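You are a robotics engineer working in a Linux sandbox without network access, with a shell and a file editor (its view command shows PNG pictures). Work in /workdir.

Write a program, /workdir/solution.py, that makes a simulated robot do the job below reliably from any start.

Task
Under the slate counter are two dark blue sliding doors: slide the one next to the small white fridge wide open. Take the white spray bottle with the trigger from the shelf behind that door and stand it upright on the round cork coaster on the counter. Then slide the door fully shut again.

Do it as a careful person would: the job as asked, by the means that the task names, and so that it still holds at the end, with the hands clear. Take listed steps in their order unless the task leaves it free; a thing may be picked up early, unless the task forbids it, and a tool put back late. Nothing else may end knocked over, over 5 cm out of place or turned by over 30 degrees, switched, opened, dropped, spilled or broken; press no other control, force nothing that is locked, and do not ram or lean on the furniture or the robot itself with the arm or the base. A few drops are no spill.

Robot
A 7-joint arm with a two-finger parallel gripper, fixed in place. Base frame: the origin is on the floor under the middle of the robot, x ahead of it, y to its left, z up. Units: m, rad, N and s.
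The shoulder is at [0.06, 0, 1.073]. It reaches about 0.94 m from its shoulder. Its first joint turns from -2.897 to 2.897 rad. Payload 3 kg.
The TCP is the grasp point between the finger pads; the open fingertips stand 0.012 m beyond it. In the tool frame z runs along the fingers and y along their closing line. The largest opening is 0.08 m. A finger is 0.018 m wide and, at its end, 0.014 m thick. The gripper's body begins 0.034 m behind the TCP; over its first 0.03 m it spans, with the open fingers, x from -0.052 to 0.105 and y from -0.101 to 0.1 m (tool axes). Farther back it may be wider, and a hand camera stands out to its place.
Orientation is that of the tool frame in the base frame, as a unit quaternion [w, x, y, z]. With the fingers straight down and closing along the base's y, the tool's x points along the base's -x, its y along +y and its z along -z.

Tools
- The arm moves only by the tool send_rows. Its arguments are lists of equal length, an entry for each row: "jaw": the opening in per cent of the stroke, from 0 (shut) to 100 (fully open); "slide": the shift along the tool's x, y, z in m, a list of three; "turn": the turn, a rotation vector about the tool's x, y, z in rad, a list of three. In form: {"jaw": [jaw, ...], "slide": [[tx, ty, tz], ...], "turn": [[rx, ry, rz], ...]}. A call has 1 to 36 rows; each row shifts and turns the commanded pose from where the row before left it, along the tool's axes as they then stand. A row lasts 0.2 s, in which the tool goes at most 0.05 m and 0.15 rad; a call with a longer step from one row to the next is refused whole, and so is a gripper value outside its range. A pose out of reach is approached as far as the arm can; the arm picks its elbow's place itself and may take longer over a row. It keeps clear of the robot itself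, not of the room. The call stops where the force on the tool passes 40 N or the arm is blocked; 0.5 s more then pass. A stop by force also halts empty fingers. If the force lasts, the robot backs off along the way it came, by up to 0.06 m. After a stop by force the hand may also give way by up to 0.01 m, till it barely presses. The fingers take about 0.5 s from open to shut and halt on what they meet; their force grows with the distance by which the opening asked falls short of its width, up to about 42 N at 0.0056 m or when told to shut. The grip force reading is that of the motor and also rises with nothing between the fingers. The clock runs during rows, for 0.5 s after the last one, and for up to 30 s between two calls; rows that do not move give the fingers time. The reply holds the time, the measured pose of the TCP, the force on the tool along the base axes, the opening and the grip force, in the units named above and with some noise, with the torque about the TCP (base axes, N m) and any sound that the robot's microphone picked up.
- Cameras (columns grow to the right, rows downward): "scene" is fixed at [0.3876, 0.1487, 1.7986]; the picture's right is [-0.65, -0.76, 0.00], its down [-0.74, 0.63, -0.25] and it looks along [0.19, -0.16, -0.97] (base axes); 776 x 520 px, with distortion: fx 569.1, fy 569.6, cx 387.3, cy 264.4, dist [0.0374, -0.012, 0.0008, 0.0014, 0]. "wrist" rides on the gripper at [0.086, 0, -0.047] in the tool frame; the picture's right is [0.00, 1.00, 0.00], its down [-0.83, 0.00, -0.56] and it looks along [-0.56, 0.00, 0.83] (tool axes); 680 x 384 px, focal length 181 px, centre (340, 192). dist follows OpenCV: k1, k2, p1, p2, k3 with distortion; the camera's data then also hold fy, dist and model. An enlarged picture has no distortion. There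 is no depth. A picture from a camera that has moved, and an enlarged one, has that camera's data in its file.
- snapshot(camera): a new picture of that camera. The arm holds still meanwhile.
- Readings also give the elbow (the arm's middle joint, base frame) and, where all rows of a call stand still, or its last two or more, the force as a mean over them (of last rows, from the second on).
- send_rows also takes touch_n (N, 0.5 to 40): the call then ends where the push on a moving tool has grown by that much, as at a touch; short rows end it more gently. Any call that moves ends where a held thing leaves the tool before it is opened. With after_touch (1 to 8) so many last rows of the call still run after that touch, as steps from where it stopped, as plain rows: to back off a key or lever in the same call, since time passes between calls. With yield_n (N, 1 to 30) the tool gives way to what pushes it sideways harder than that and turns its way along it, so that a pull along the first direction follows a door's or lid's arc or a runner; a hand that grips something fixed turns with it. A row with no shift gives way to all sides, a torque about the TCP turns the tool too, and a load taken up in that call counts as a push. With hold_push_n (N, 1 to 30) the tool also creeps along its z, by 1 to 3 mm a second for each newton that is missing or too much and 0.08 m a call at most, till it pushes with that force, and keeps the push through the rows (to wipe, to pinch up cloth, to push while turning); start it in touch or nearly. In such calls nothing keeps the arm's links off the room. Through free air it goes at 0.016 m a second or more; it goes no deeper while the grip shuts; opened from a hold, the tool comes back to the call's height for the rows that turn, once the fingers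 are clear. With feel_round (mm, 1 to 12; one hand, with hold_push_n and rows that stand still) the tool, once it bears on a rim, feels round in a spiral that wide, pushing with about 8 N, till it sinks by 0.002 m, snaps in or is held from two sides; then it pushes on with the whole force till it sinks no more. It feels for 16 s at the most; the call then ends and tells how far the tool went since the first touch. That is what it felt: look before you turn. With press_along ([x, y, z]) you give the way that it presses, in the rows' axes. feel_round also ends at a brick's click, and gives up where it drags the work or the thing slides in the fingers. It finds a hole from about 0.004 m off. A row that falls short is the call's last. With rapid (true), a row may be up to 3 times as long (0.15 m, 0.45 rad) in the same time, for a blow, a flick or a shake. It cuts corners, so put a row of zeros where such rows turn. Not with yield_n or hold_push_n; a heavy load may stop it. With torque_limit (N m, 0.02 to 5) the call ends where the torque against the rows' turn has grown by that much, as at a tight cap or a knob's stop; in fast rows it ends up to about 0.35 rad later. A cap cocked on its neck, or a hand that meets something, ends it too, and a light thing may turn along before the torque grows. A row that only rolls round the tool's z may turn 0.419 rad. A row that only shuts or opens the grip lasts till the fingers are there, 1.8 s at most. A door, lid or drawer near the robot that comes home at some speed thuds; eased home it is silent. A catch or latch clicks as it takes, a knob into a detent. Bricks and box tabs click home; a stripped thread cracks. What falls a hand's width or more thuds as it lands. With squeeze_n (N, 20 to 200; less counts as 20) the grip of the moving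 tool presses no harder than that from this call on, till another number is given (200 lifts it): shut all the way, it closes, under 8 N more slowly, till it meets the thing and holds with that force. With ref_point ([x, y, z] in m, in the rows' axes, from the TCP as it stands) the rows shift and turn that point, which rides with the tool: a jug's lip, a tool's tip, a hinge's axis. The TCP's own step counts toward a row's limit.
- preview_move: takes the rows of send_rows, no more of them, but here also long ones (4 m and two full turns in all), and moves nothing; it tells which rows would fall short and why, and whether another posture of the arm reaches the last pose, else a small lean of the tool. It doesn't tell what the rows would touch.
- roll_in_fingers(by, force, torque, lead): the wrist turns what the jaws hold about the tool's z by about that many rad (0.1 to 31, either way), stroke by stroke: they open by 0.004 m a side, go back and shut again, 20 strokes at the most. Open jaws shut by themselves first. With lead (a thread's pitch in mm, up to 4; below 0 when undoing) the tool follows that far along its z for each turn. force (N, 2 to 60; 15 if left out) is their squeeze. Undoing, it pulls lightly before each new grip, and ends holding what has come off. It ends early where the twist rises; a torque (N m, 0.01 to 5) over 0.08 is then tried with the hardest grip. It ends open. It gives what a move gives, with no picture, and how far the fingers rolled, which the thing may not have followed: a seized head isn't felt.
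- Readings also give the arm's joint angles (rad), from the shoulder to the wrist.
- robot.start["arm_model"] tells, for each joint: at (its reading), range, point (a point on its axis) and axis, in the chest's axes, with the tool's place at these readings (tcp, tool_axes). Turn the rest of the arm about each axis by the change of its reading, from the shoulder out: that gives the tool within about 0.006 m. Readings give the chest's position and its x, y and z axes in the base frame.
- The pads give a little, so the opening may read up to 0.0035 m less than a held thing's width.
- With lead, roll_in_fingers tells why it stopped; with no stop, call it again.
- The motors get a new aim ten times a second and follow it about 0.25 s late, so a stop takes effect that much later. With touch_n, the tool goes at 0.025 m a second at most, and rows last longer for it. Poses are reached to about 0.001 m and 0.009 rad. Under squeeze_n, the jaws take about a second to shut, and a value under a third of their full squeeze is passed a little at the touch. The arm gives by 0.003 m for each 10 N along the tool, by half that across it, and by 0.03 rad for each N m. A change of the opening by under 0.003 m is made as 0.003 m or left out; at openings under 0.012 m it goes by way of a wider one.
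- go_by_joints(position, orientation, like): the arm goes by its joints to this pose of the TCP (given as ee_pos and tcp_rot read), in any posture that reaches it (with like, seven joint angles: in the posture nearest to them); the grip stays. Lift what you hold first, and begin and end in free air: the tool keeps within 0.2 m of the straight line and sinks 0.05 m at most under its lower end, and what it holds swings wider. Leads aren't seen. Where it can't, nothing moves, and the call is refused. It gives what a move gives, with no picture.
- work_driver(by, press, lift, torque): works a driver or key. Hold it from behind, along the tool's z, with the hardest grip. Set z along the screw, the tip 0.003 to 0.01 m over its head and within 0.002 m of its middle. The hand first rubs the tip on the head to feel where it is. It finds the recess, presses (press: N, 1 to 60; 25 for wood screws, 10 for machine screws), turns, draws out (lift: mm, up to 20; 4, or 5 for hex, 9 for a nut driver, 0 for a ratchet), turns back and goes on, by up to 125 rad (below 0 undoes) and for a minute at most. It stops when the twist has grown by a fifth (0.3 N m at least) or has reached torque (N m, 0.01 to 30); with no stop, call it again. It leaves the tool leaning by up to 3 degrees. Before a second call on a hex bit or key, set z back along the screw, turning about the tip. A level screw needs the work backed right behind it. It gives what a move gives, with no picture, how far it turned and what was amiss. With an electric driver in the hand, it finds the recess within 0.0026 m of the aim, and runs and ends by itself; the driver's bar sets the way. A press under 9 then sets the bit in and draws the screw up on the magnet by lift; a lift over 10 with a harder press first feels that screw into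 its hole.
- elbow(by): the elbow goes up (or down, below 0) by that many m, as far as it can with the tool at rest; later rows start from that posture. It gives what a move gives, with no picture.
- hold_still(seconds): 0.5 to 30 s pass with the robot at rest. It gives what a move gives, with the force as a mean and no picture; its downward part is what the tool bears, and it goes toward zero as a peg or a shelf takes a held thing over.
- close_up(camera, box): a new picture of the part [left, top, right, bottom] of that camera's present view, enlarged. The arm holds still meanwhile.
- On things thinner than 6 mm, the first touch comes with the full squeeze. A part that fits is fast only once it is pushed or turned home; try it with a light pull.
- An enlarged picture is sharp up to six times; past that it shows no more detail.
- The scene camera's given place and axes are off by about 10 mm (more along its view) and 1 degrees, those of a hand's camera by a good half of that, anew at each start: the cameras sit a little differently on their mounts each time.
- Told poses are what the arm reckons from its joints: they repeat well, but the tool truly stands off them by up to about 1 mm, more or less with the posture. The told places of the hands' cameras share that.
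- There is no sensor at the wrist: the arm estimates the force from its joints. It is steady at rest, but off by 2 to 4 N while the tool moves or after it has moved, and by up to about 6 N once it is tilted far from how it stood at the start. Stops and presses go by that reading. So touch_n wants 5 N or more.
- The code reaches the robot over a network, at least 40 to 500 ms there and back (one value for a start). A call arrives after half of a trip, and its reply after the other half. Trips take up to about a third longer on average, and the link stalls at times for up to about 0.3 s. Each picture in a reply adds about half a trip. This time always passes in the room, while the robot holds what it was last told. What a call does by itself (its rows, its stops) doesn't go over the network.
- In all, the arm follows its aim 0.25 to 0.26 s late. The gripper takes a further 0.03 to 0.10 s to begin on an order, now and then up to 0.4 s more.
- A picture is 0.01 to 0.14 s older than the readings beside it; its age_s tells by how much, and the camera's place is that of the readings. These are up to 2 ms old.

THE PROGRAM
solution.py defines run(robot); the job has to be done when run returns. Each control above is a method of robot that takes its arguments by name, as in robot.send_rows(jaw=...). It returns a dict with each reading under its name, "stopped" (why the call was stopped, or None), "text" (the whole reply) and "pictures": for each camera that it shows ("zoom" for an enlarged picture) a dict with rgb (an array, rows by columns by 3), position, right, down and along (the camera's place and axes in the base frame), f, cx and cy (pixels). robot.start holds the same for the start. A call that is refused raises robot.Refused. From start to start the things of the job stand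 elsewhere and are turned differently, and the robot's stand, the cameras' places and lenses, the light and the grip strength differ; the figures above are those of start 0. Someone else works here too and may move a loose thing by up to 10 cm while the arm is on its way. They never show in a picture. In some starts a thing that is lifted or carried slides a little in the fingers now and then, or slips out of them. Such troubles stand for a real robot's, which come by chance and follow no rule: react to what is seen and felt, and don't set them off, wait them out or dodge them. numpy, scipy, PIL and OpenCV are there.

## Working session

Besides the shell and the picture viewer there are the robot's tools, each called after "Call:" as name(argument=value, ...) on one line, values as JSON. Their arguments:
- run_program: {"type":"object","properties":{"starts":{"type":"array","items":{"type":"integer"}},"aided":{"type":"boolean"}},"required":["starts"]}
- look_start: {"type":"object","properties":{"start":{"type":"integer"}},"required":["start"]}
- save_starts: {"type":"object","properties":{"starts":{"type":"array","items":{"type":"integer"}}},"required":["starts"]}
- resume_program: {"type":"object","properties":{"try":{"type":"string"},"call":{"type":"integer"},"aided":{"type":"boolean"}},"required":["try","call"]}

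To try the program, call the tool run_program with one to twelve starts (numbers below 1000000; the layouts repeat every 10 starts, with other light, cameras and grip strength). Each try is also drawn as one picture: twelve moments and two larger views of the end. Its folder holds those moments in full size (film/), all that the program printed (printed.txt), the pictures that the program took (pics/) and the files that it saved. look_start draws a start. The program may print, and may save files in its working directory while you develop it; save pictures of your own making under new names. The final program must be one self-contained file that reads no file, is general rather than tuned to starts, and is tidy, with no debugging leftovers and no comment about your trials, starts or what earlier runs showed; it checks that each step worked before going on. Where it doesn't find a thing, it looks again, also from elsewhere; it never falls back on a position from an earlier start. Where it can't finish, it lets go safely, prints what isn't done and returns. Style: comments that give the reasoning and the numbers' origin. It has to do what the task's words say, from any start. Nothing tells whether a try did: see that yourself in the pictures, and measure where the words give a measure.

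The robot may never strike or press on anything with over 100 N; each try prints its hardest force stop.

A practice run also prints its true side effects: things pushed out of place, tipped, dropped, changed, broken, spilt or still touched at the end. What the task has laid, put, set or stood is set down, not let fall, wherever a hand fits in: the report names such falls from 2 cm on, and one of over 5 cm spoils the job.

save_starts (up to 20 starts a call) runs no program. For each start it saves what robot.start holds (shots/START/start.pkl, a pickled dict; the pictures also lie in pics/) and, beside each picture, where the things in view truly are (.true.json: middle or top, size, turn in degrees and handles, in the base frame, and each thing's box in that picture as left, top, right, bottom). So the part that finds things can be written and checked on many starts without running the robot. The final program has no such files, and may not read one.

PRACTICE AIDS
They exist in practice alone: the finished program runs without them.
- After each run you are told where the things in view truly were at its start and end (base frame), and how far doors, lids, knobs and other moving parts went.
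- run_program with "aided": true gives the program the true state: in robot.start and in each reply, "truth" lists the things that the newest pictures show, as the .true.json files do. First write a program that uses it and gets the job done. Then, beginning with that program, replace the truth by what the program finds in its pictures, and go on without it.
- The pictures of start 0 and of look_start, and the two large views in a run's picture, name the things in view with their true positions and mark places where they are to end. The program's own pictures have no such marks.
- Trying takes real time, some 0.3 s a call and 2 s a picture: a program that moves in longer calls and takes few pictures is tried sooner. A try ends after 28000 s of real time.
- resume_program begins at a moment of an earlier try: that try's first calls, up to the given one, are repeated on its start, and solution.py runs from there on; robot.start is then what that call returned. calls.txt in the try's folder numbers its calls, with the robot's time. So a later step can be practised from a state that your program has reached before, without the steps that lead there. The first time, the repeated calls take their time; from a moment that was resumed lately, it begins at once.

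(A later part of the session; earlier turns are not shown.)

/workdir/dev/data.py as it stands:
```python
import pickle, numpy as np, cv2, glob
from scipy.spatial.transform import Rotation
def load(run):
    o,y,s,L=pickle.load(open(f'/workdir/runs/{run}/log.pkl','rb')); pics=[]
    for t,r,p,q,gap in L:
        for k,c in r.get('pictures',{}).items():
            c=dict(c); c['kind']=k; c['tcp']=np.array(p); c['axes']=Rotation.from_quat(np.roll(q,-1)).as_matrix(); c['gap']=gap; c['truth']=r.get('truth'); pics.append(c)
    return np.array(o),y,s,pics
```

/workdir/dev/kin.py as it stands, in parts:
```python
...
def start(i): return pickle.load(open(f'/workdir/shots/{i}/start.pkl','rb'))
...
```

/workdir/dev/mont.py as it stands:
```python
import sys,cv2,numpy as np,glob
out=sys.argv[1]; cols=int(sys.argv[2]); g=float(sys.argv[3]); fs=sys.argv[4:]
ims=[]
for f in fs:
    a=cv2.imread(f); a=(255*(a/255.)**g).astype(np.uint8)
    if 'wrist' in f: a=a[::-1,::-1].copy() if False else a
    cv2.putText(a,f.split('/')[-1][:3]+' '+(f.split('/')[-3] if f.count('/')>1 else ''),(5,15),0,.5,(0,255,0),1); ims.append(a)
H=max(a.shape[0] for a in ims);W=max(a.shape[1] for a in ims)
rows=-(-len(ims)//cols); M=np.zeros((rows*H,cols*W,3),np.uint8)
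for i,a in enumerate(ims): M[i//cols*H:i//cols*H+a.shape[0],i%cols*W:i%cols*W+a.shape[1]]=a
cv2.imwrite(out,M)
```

View /workdir/dev/m.png

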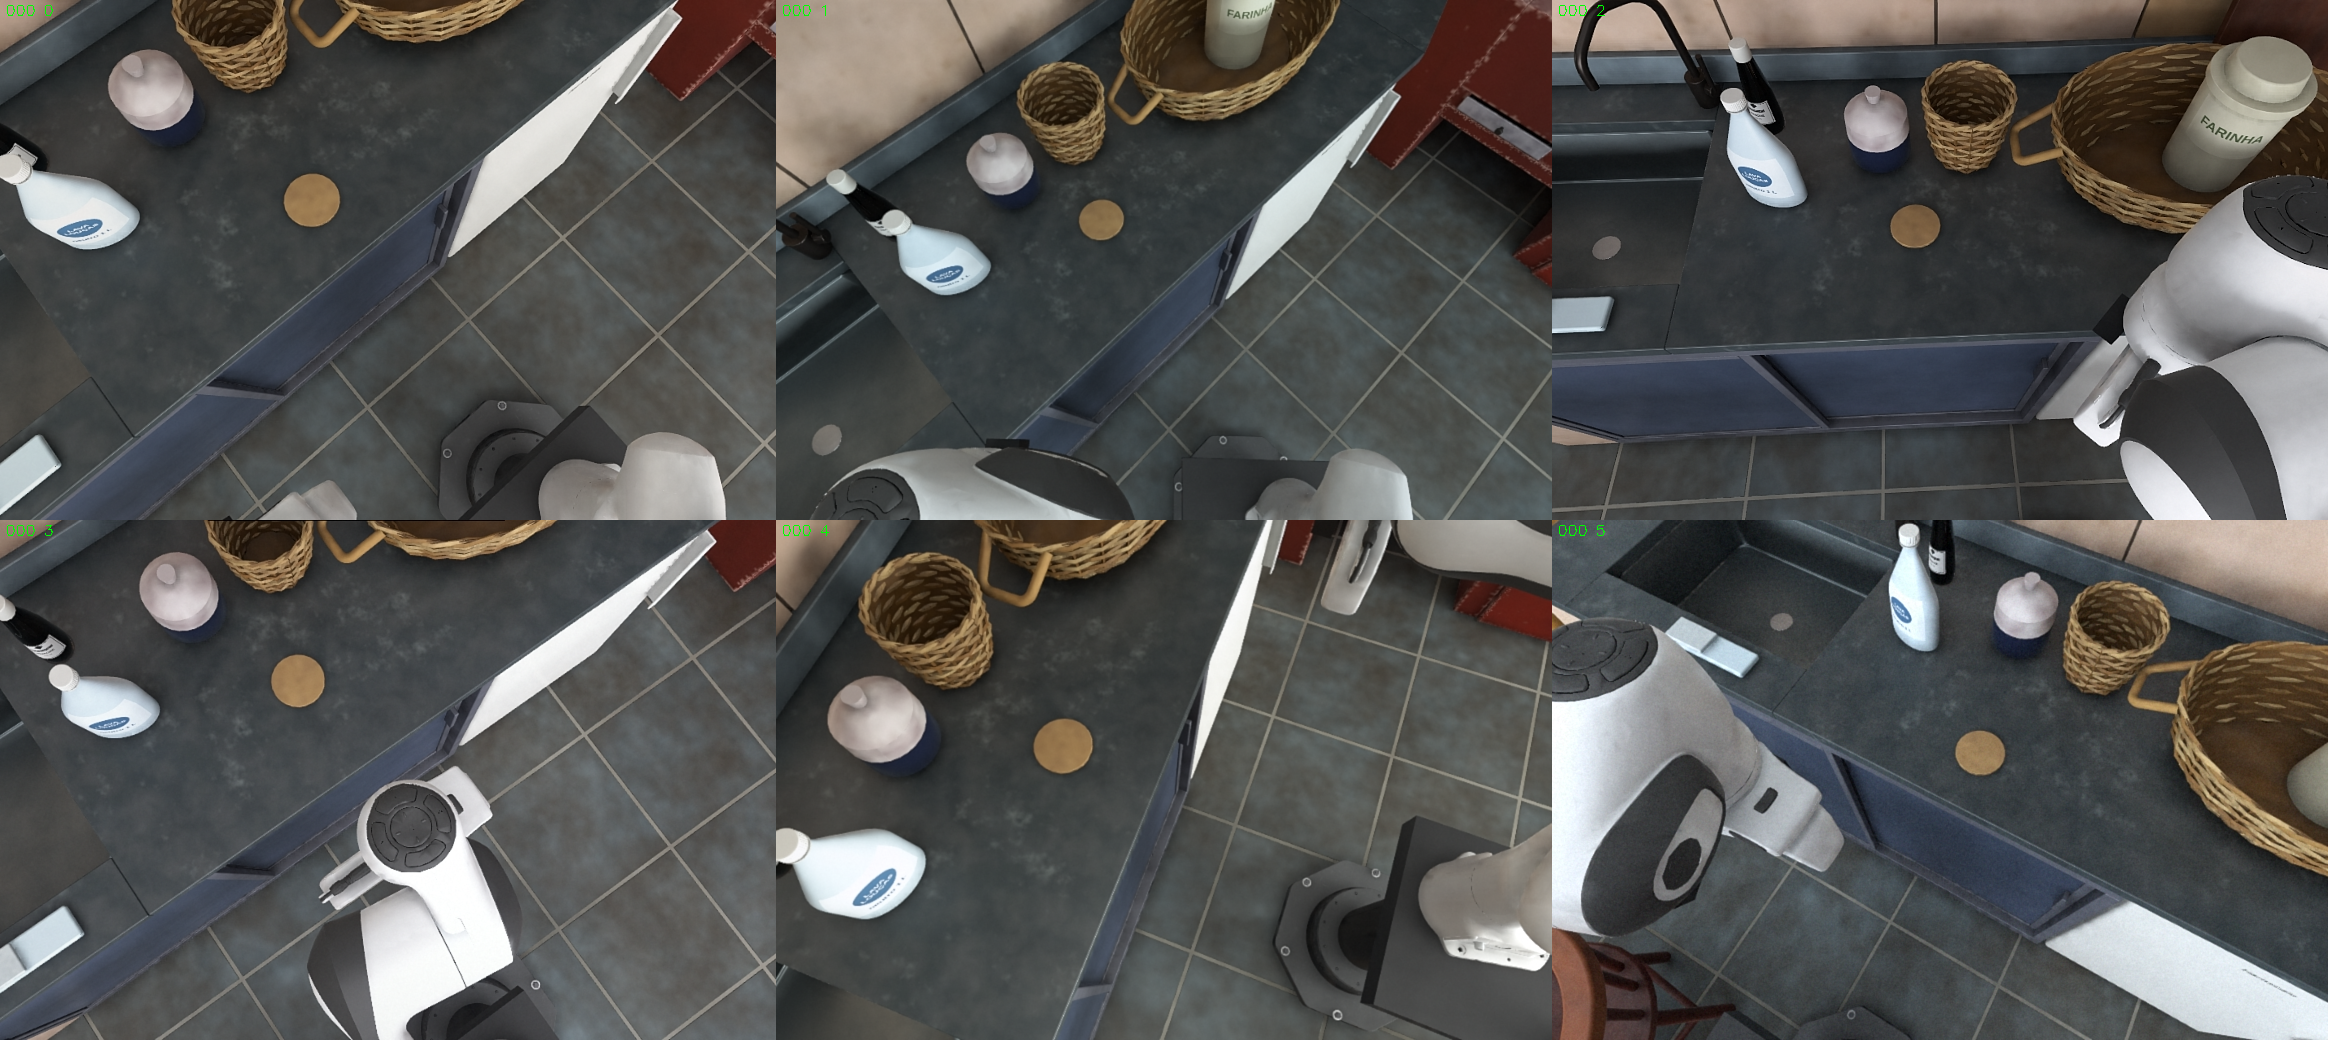

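View /workdir/dev/m2.png

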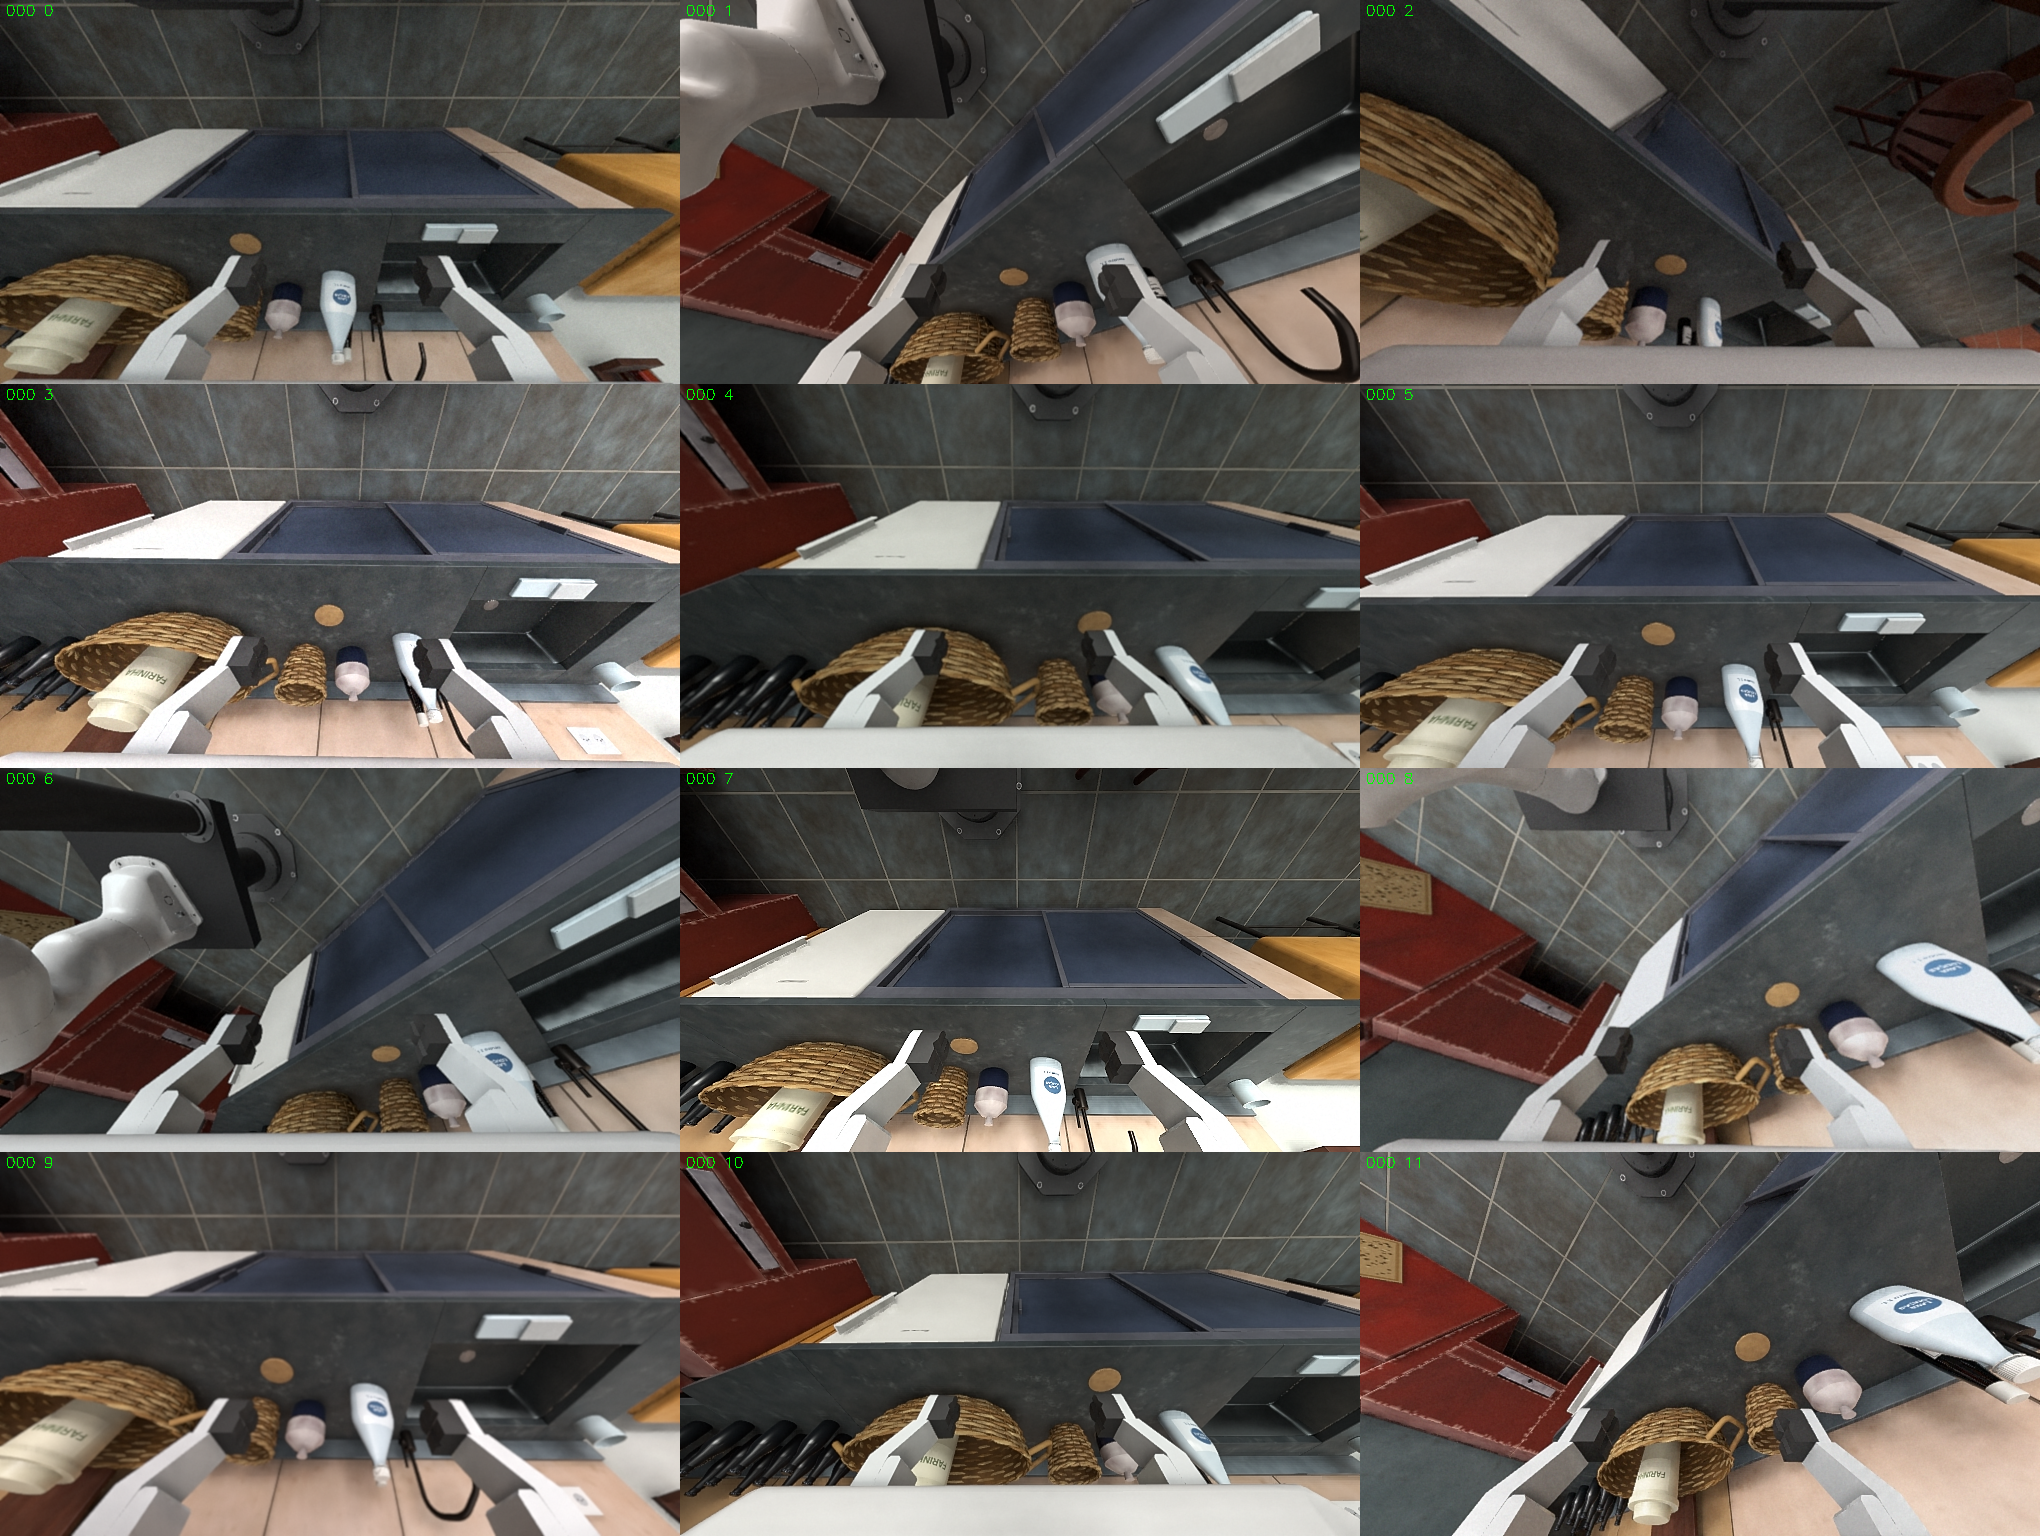

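```bash
cd /workdir; python dev/mont.py dev/m.png 3 0.7 runs/012_start2/pics/{005_wrist,006_zoom,009_wrist,012_wrist,013_zoom,032_wrist,035_wrist,036_zoom,120_wrist,122_wrist,123_zoom,162_wrist}.png; python - <<'E'
import json,glob
for i in range(0,40):
    d=json.load(open(f'/workdir/shots/{i}/pics/000_wrist.json'))
    import pickle,numpy as np
    from scipy.spatial.transform import Rotation as R
    s=pickle.load(open(f'/workdir/shots/{i}/start.pkl','rb'))
    A=R.from_quat(np.roll(s['tcp_rot'],-1)).as_matrix()
    c=s['pictures']['wrist']
    print(i,np.round((np.array(c['position'])-s['ee_pos'])@A,4),np.round(np.array(c['along'])@A,3),np.round(np.array(c['right'])@A,3),c['f'],c['cx'],c['cy'],c['rgb'].shape,[k for k in c if k not in('rgb','position','right','down','along','f','cx','cy')], s['pictures']['scene']['rgb'].shape, [k for k in s['pictures']['scene'] if k not in('rgb','position','right','down','along','f','cx','cy')])
E
```

```text
0 [ 0.0867  0.0008 -0.0469] [-0.561  0.     0.828] [0.001 1.    0.   ] 180.9 340.0 192.0 (384, 680, 3) ['age_s'] (520, 776, 3) ['fy', 'dist', 'model', 'age_s']
1 [ 0.0849 -0.0002 -0.047 ] [-0.561 -0.     0.828] [0.001 1.    0.001] 180.9 340.0 192.0 (384, 680, 3) ['age_s'] (520, 776, 3) ['fy', 'dist', 'model', 'age_s']
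2 [ 0.0858  0.0015 -0.0467] [-0.563 -0.002  0.826] [-0.     1.     0.002] 180.9 340.0 192.0 (384, 680, 3) ['age_s'] (520, 776, 3) ['fy', 'dist', 'model', 'age_s']
3 [ 0.0873 -0.0004 -0.0467] [-0.564 -0.001  0.826] [0.    1.    0.002] 180.9 340.0 192.0 (384, 680, 3) ['age_s'] (520, 776, 3) ['fy', 'dist', 'model', 'age_s']
4 [ 0.0867 -0.0003 -0.0468] [-0.562  0.001  0.827] [0.001 1.    0.   ] 180.9 340.0 192.0 (384, 680, 3) ['age_s'] (520, 776, 3) ['fy', 'dist', 'model', 'age_s']
5 [ 0.0854 -0.0015 -0.0469] [-0.563 -0.002  0.827] [-0.001  1.     0.001] 180.9 340.0 192.0 (384, 680, 3) ['age_s'] (520, 776, 3) ['fy', 'dist', 'model', 'age_s']
6 [ 0.0851 -0.0011 -0.0469] [-0.563  0.001  0.826] [-0.     1.    -0.002] 180.9 340.0 192.0 (384, 680, 3) ['age_s'] (520, 776, 3) ['fy', 'dist', 'model', 'age_s']
7 [ 0.087  -0.0007 -0.0469] [-0.563  0.001  0.827] [ 0.001  1.    -0.   ] 180.9 340.0 192.0 (384, 680, 3) ['age_s'] (520, 776, 3) ['fy', 'dist', 'model', 'age_s']
8 [ 0.0869  0.0005 -0.047 ] [-0.563  0.001  0.827] [ 0.001  1.    -0.   ] 180.9 340.0 192.0 (384, 680, 3) ['age_s'] (520, 776, 3) ['fy', 'dist', 'model', 'age_s']
9 [ 0.0858 -0.0017 -0.0466] [-0.562  0.001  0.827] [ 0.001  1.    -0.   ] 180.9 340.0 192.0 (384, 680, 3) ['age_s'] (520, 776, 3) ['fy', 'dist', 'model', 'age_s']
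10 [ 0.0853  0.0017 -0.0467] [-0.563 -0.001  0.827] [-0.     1.     0.002] 180.9 340.0 192.0 (384, 680, 3) ['age_s'] (520, 776, 3) ['fy', 'dist', 'model', 'age_s']
11 [ 0.0867 -0.0005 -0.0466] [-0.563 -0.     0.827] [-0.002  1.    -0.001] 180.9 340.0 192.0 (384, 680, 3) ['age_s'] (520, 776, 3) ['fy', 'dist', 'model', 'age_s']
12 [ 0.0843  0.0001 -0.047 ] [-0.562  0.001  0.827] [0.002 1.    0.   ] 180.9 340.0 192.0 (384, 680, 3) ['age_s'] (520, 776, 3) ['fy', 'dist', 'model', 'age_s']
13 [ 0.0867 -0.0004 -0.0471] [-0.562  0.001  0.827] [-0.001  1.    -0.001] 180.9 340.0 192.0 (384, 680, 3) ['age_s'] (520, 776, 3) ['fy', 'dist', 'model', 'age_s']
14 [ 0.0846 -0.0008 -0.0467] [-0.563 -0.     0.826] [-0.  1.  0.] 180.9 340.0 192.0 (384, 680, 3) ['age_s'] (520, 776, 3) ['fy', 'dist', 'model', 'age_s']
15 [ 0.087   0.0008 -0.0468] [-0.562 -0.001  0.827] [-0.002  1.     0.   ] 180.9 340.0 192.0 (384, 680, 3) ['age_s'] (520, 776, 3) ['fy', 'dist', 'model', 'age_s']
16 [ 0.084  -0.0001 -0.0471] [-0.563  0.001  0.826] [-0.     1.    -0.001] 180.9 340.0 192.0 (384, 680, 3) ['age_s'] (520, 776, 3) ['fy', 'dist', 'model', 'age_s']
17 [ 0.0852  0.0013 -0.0473] [-0.561 -0.002  0.828] [-0.001  1.     0.001] 180.9 340.0 192.0 (384, 680, 3) ['age_s'] (520, 776, 3) ['fy', 'dist', 'model', 'age_s']
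18 [ 0.0847 -0.0004 -0.0466] [-0.562 -0.     0.827] [-0.001  1.    -0.   ] 180.9 340.0 192.0 (384, 680, 3) ['age_s'] (520, 776, 3) ['fy', 'dist', 'model', 'age_s']
19 [ 0.0848  0.0006 -0.0471] [-0.562  0.     0.827] [-0.001  1.    -0.001] 180.9 340.0 192.0 (384, 680, 3) ['age_s'] (520, 776, 3) ['fy', 'dist', 'model', 'age_s']
20 [ 0.0853 -0.0007 -0.0467] [-0.564  0.     0.826] [-0.002  1.    -0.001] 180.9 340.0 192.0 (384, 680, 3) ['age_s'] (520, 776, 3) ['fy', 'dist', 'model', 'age_s']
21 [ 0.0842 -0.0008 -0.0468] [-0.562  0.002  0.827] [ 0.001  1.    -0.001] 180.9 340.0 192.0 (384, 680, 3) ['age_s'] (520, 776, 3) ['fy', 'dist', 'model', 'age_s']
22 [ 0.0855  0.001  -0.0471] [-0.563 -0.001  0.827] [-0.     1.     0.001] 180.9 340.0 192.0 (384, 680, 3) ['age_s'] (520, 776, 3) ['fy', 'dist', 'model', 'age_s']
23 [ 0.0842 -0.0002 -0.0467] [-0.562 -0.     0.827] [0.    1.    0.001] 180.9 340.0 192.0 (384, 680, 3) ['age_s'] (520, 776, 3) ['fy', 'dist', 'model', 'age_s']
24 [ 0.0843 -0.0006 -0.0467] [-0.562  0.001  0.827] [ 0.     1.    -0.001] 180.9 340.0 192.0 (384, 680, 3) ['age_s'] (520, 776, 3) ['fy', 'dist', 'model', 'age_s']
25 [ 0.0866  0.0005 -0.0471] [-0.561 -0.     0.828] [0.    1.    0.001] 180.9 340.0 192.0 (384, 680, 3) ['age_s'] (520, 776, 3) ['fy', 'dist', 'model', 'age_s']
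26 [ 0.0846 -0.001  -0.0468] [-0.562 -0.001  0.827] [-0.002  1.     0.   ] 180.9 340.0 192.0 (384, 680, 3) ['age_s'] (520, 776, 3) ['fy', 'dist', 'model', 'age_s']
27 [ 0.0864  0.0017 -0.0467] [-0.563 -0.     0.826] [-0.  1. -0.] 180.9 340.0 192.0 (384, 680, 3) ['age_s'] (520, 776, 3) ['fy', 'dist', 'model', 'age_s']
28 [ 0.0873  0.0002 -0.0466] [-0.563  0.001  0.826] [ 0.001  1.    -0.001] 180.9 340.0 192.0 (384, 680, 3) ['age_s'] (520, 776, 3) ['fy', 'dist', 'model', 'age_s']
29 [ 0.0851  0.0013 -0.0467] [-0.563  0.002  0.826] [ 0.002  1.    -0.001] 180.9 340.0 192.0 (384, 680, 3) ['age_s'] (520, 776, 3) ['fy', 'dist', 'model', 'age_s']
30 [ 0.0866 -0.0005 -0.0468] [-0.561 -0.     0.828] [0.001 1.    0.001] 180.9 340.0 192.0 (384, 680, 3) ['age_s'] (520, 776, 3) ['fy', 'dist', 'model', 'age_s']
31 [ 0.085  -0.0011 -0.0468] [-0.561  0.     0.828] [ 0.  1. -0.] 180.9 340.0 192.0 (384, 680, 3) ['age_s'] (520, 776, 3) ['fy', 'dist', 'model', 'age_s']
32 [ 0.0849  0.0009 -0.0466] [-0.563  0.002  0.827] [-0.001  1.    -0.003] 180.9 340.0 192.0 (384, 680, 3) ['age_s'] (520, 776, 3) ['fy', 'dist', 'model', 'age_s']
33 [ 0.0863 -0.001  -0.0466] [-0.562  0.     0.827] [-0.001  1.    -0.001] 180.9 340.0 192.0 (384, 680, 3) ['age_s'] (520, 776, 3) ['fy', 'dist', 'model', 'age_s']
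34 [ 0.0861 -0.0011 -0.0472] [-0.562 -0.     0.827] [0.001 1.    0.001] 180.9 340.0 192.0 (384, 680, 3) ['age_s'] (520, 776, 3) ['fy', 'dist', 'model', 'age_s']
35 [ 0.0855 -0.0013 -0.0469] [-0.562 -0.     0.828] [0.001 1.    0.001] 180.9 340.0 192.0 (384, 680, 3) ['age_s'] (520, 776, 3) ['fy', 'dist', 'model', 'age_s']
36 [ 0.0861  0.0011 -0.0467] [-0.563 -0.001  0.826] [-0.001  1.     0.001] 180.9 340.0 192.0 (384, 680, 3) ['age_s'] (520, 776, 3) ['fy', 'dist', 'model', 'age_s']
37 [ 0.0852  0.0006 -0.047 ] [-0.563  0.001  0.826] [ 0.     1.    -0.001] 180.9 340.0 192.0 (384, 680, 3) ['age_s'] (520, 776, 3) ['fy', 'dist', 'model', 'age_s']
38 [ 0.0854 -0.0007 -0.0468] [-0.561 -0.001  0.828] [-0.001  1.     0.   ] 180.9 340.0 192.0 (384, 680, 3) ['age_s'] (520, 776, 3) ['fy', 'dist', 'model', 'age_s']
39 [ 0.0862 -0.0013 -0.0467] [-0.563 -0.001  0.827] [-0.     1.     0.001] 180.9 340.0 192.0 (384, 680, 3) ['age_s'] (520, 776, 3) ['fy', 'dist', 'model', 'age_s']
```

View /workdir/dev/m.png

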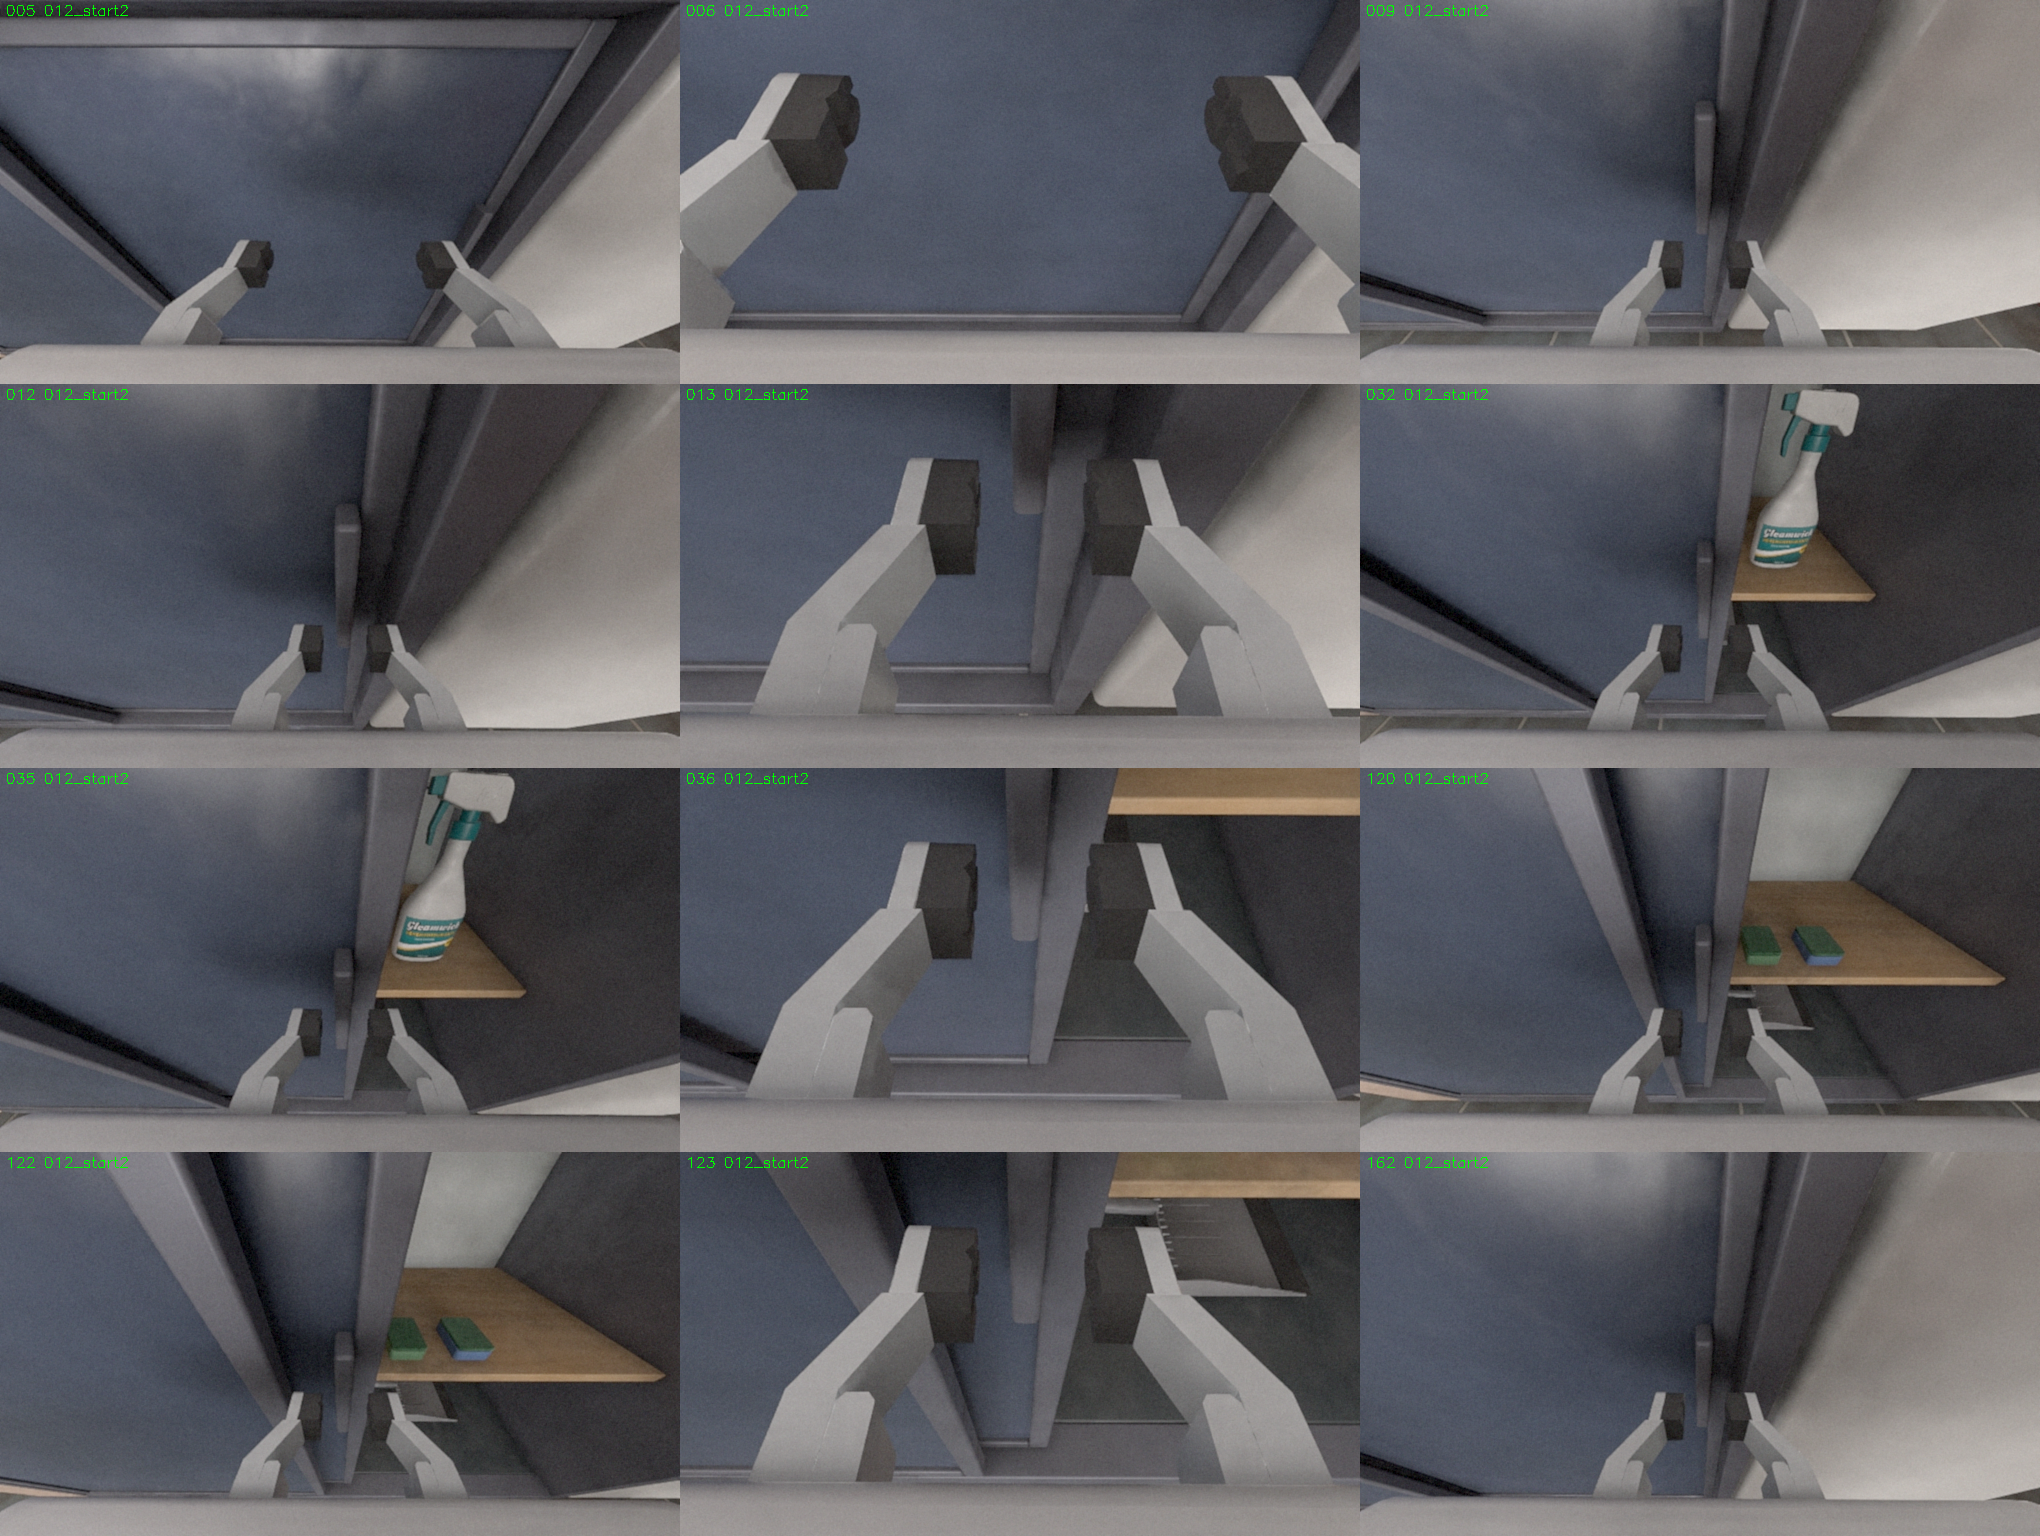

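```bash
cd /workdir; python - <<'E'
import sys; sys.path.insert(0,'dev')
import data, numpy as np, cv2, glob, os
runs=sorted(os.path.basename(r) for r in glob.glob('runs/01[12]_*'))
ims=[]
for r in runs:
    o,y,s,P=data.load(r)
    z=[p for p in P if p['kind']=='zoom'][0]
    if r==runs[0]: print({k:v for k,v in z.items() if k not in('rgb','truth')})
    ims.append(cv2.putText(z['rgb'][:,:,::-1].copy(),r,(5,15),0,.5,(0,255,0),1))
ims=ims[:12]
cv2.imwrite('dev/m.png',np.vstack([np.hstack(ims[i:i+3]) for i in range(0,12,3)]))
cv2.imwrite('dev/m2.png',cv2.resize(ims[3][30:260,:],None,fx=3,fy=3,interpolation=cv2.INTER_CUBIC))
E
```

```text
{'position': array([ 0.4494, -0.0172,  0.7454]), 'right': array([ 0.0019, -1.    ,  0.0011]), 'down': array([-0.5618, -0.0019, -0.8274]), 'along': array([ 0.8274,  0.0009, -0.5618]), 'f': 439.4, 'cx': 340.0, 'cy': -43.6, 'age_s': 0.039, 'kind': 'zoom', 'tcp': array([ 0.498 , -0.0179,  0.6593]), 'axes': array([[-1.01455489e-17, -2.82884865e-03,  9.99995999e-01],
       [ 0.00000000e+00, -9.99995999e-01, -2.82884865e-03],
       [ 1.00000000e+00,  0.00000000e+00,  4.53656023e-17]]), 'gap': 0.0801}
```

View /workdir/dev/m.png

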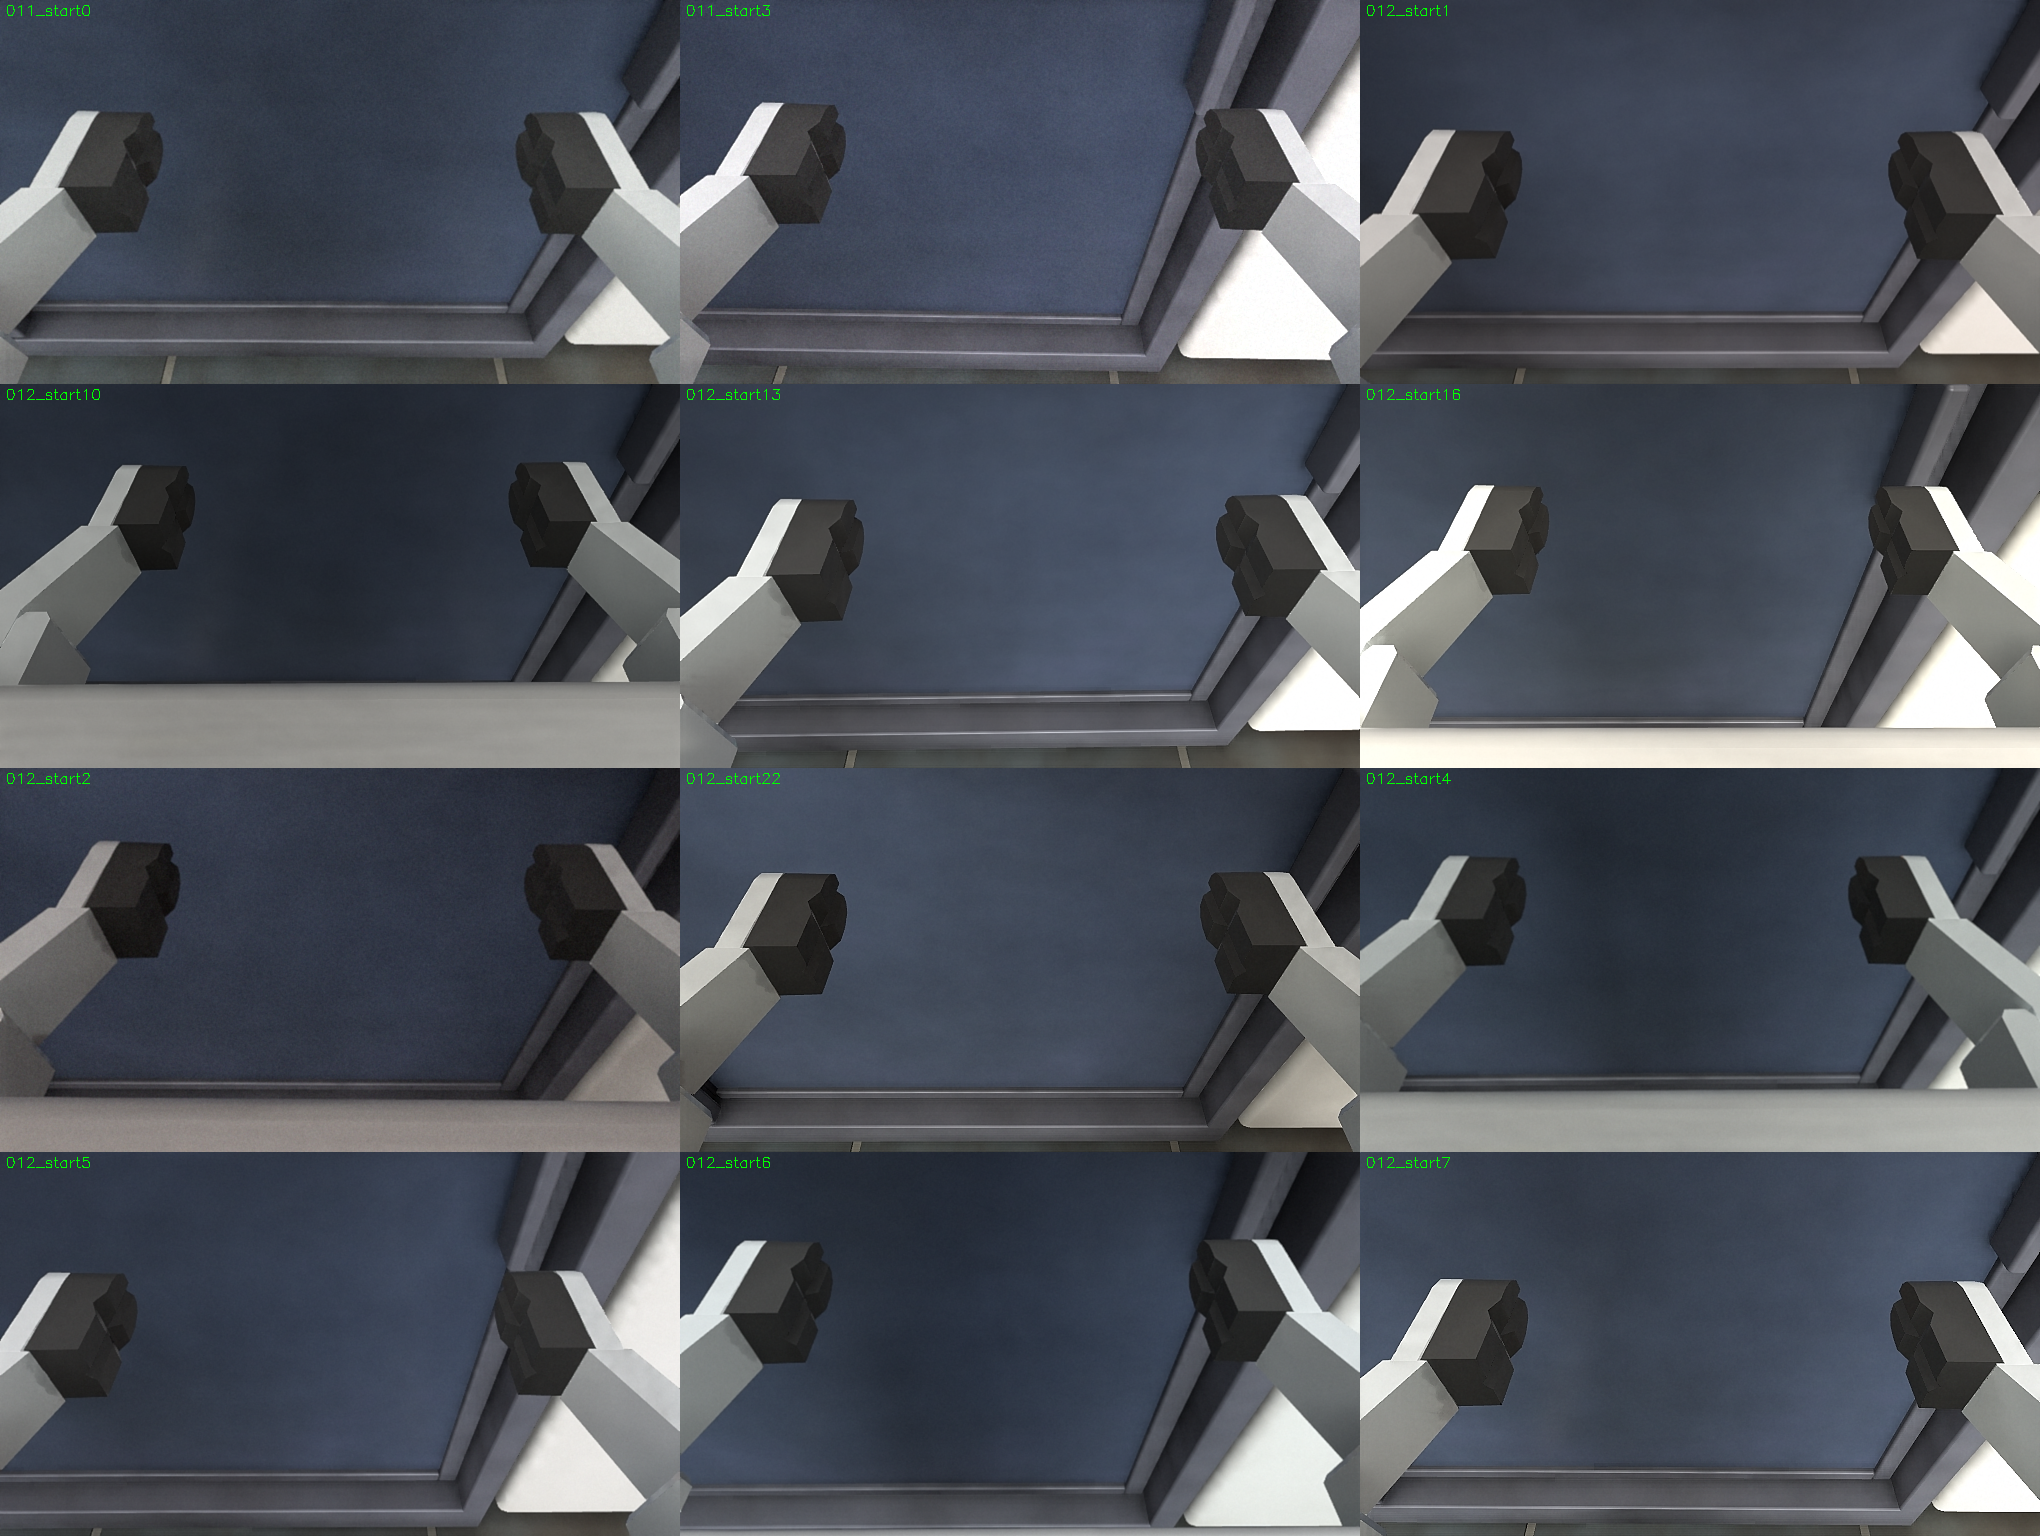

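View /workdir/dev/m2.png

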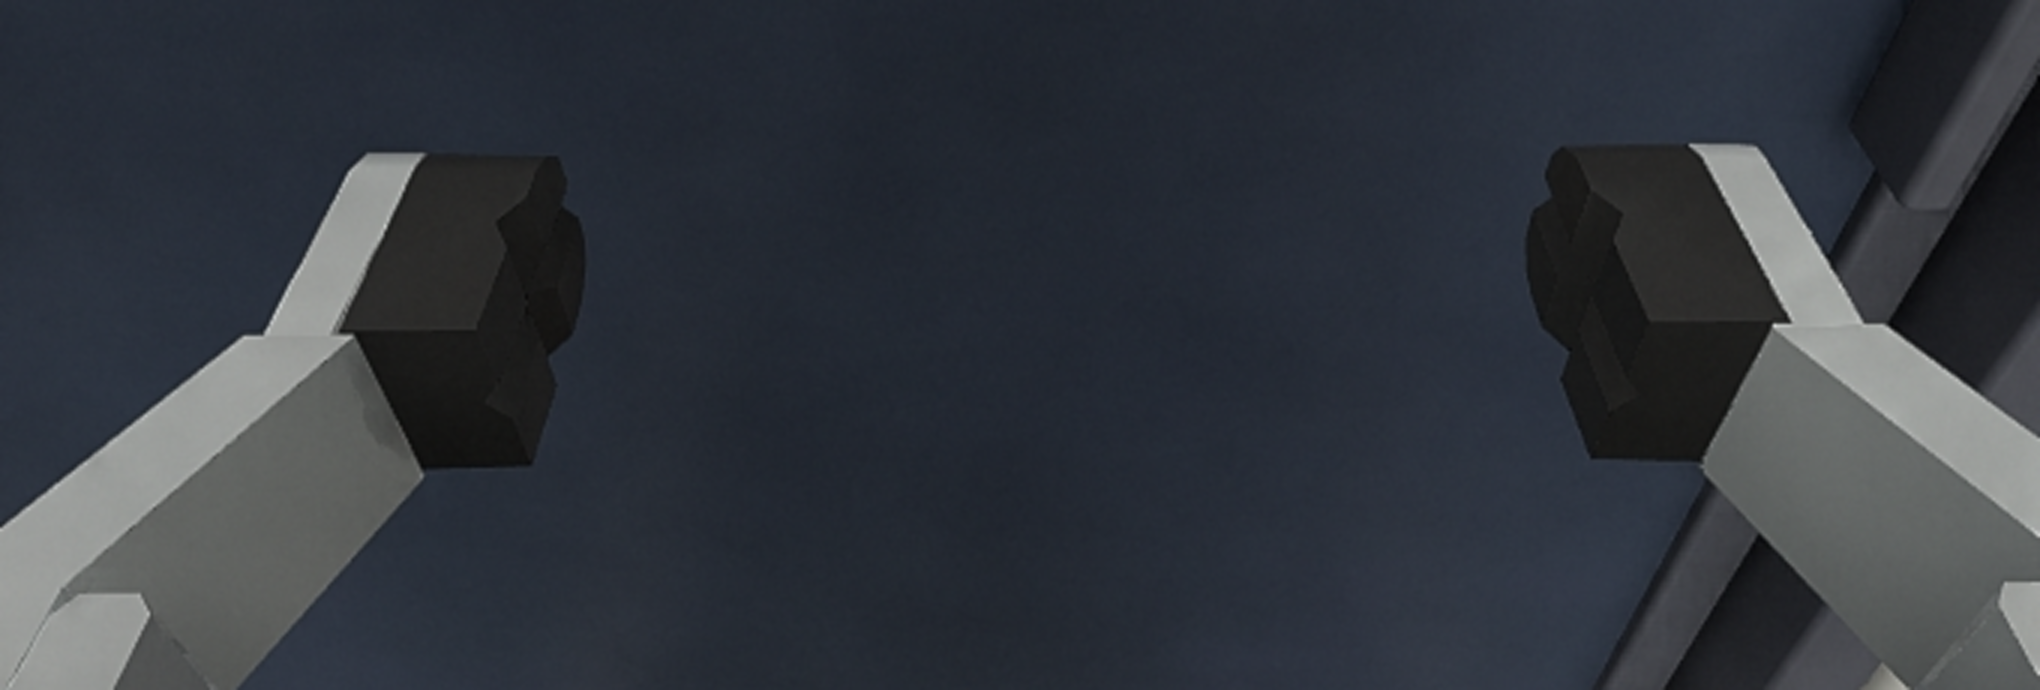

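```bash
cd /workdir; python - <<'E'
import sys; sys.path.insert(0,'dev')
import data, numpy as np, cv2, scipy
print(scipy.__version__, cv2.__version__, np.__version__)
o,y,s,P=data.load('012_start10')
Z=[p for p in P if p['kind']=='zoom']
print(Z[1]['gap'],Z[0]['gap'])
cv2.imwrite('dev/m2.png',cv2.resize(Z[1]['rgb'][30:260,:,::-1],None,fx=3,fy=3,interpolation=cv2.INTER_CUBIC))
print([ (t['name'],t.get('box')) for t in Z[0]['truth'] or []])
print([ t for t in P[0]['truth'] if 'door' in t['name']])
import json
for i in range(40):
    for t in json.load(open(f'shots/{i}/pics/000_wrist.true.json'))['things']:
        if 'door' in t['name'] and t['now']!=0: print(i,t['now'])
E
```

```text
1.16.1 4.12.0 2.3.5
0.0237 0.08
[('shelf cupboard sliding door', None), ('cork coaster', None)]
[{'name': 'shelf cupboard sliding door', 'centre': [0.658, 0.07, 0.441], 'handles': [[0.638, -0.218, 0.56]], 'moves': 'slides', 'axis': [0.0, 1.0, 0.0], 'now': 0.0, 'shut_open': [0.0, 0.54]}]
```

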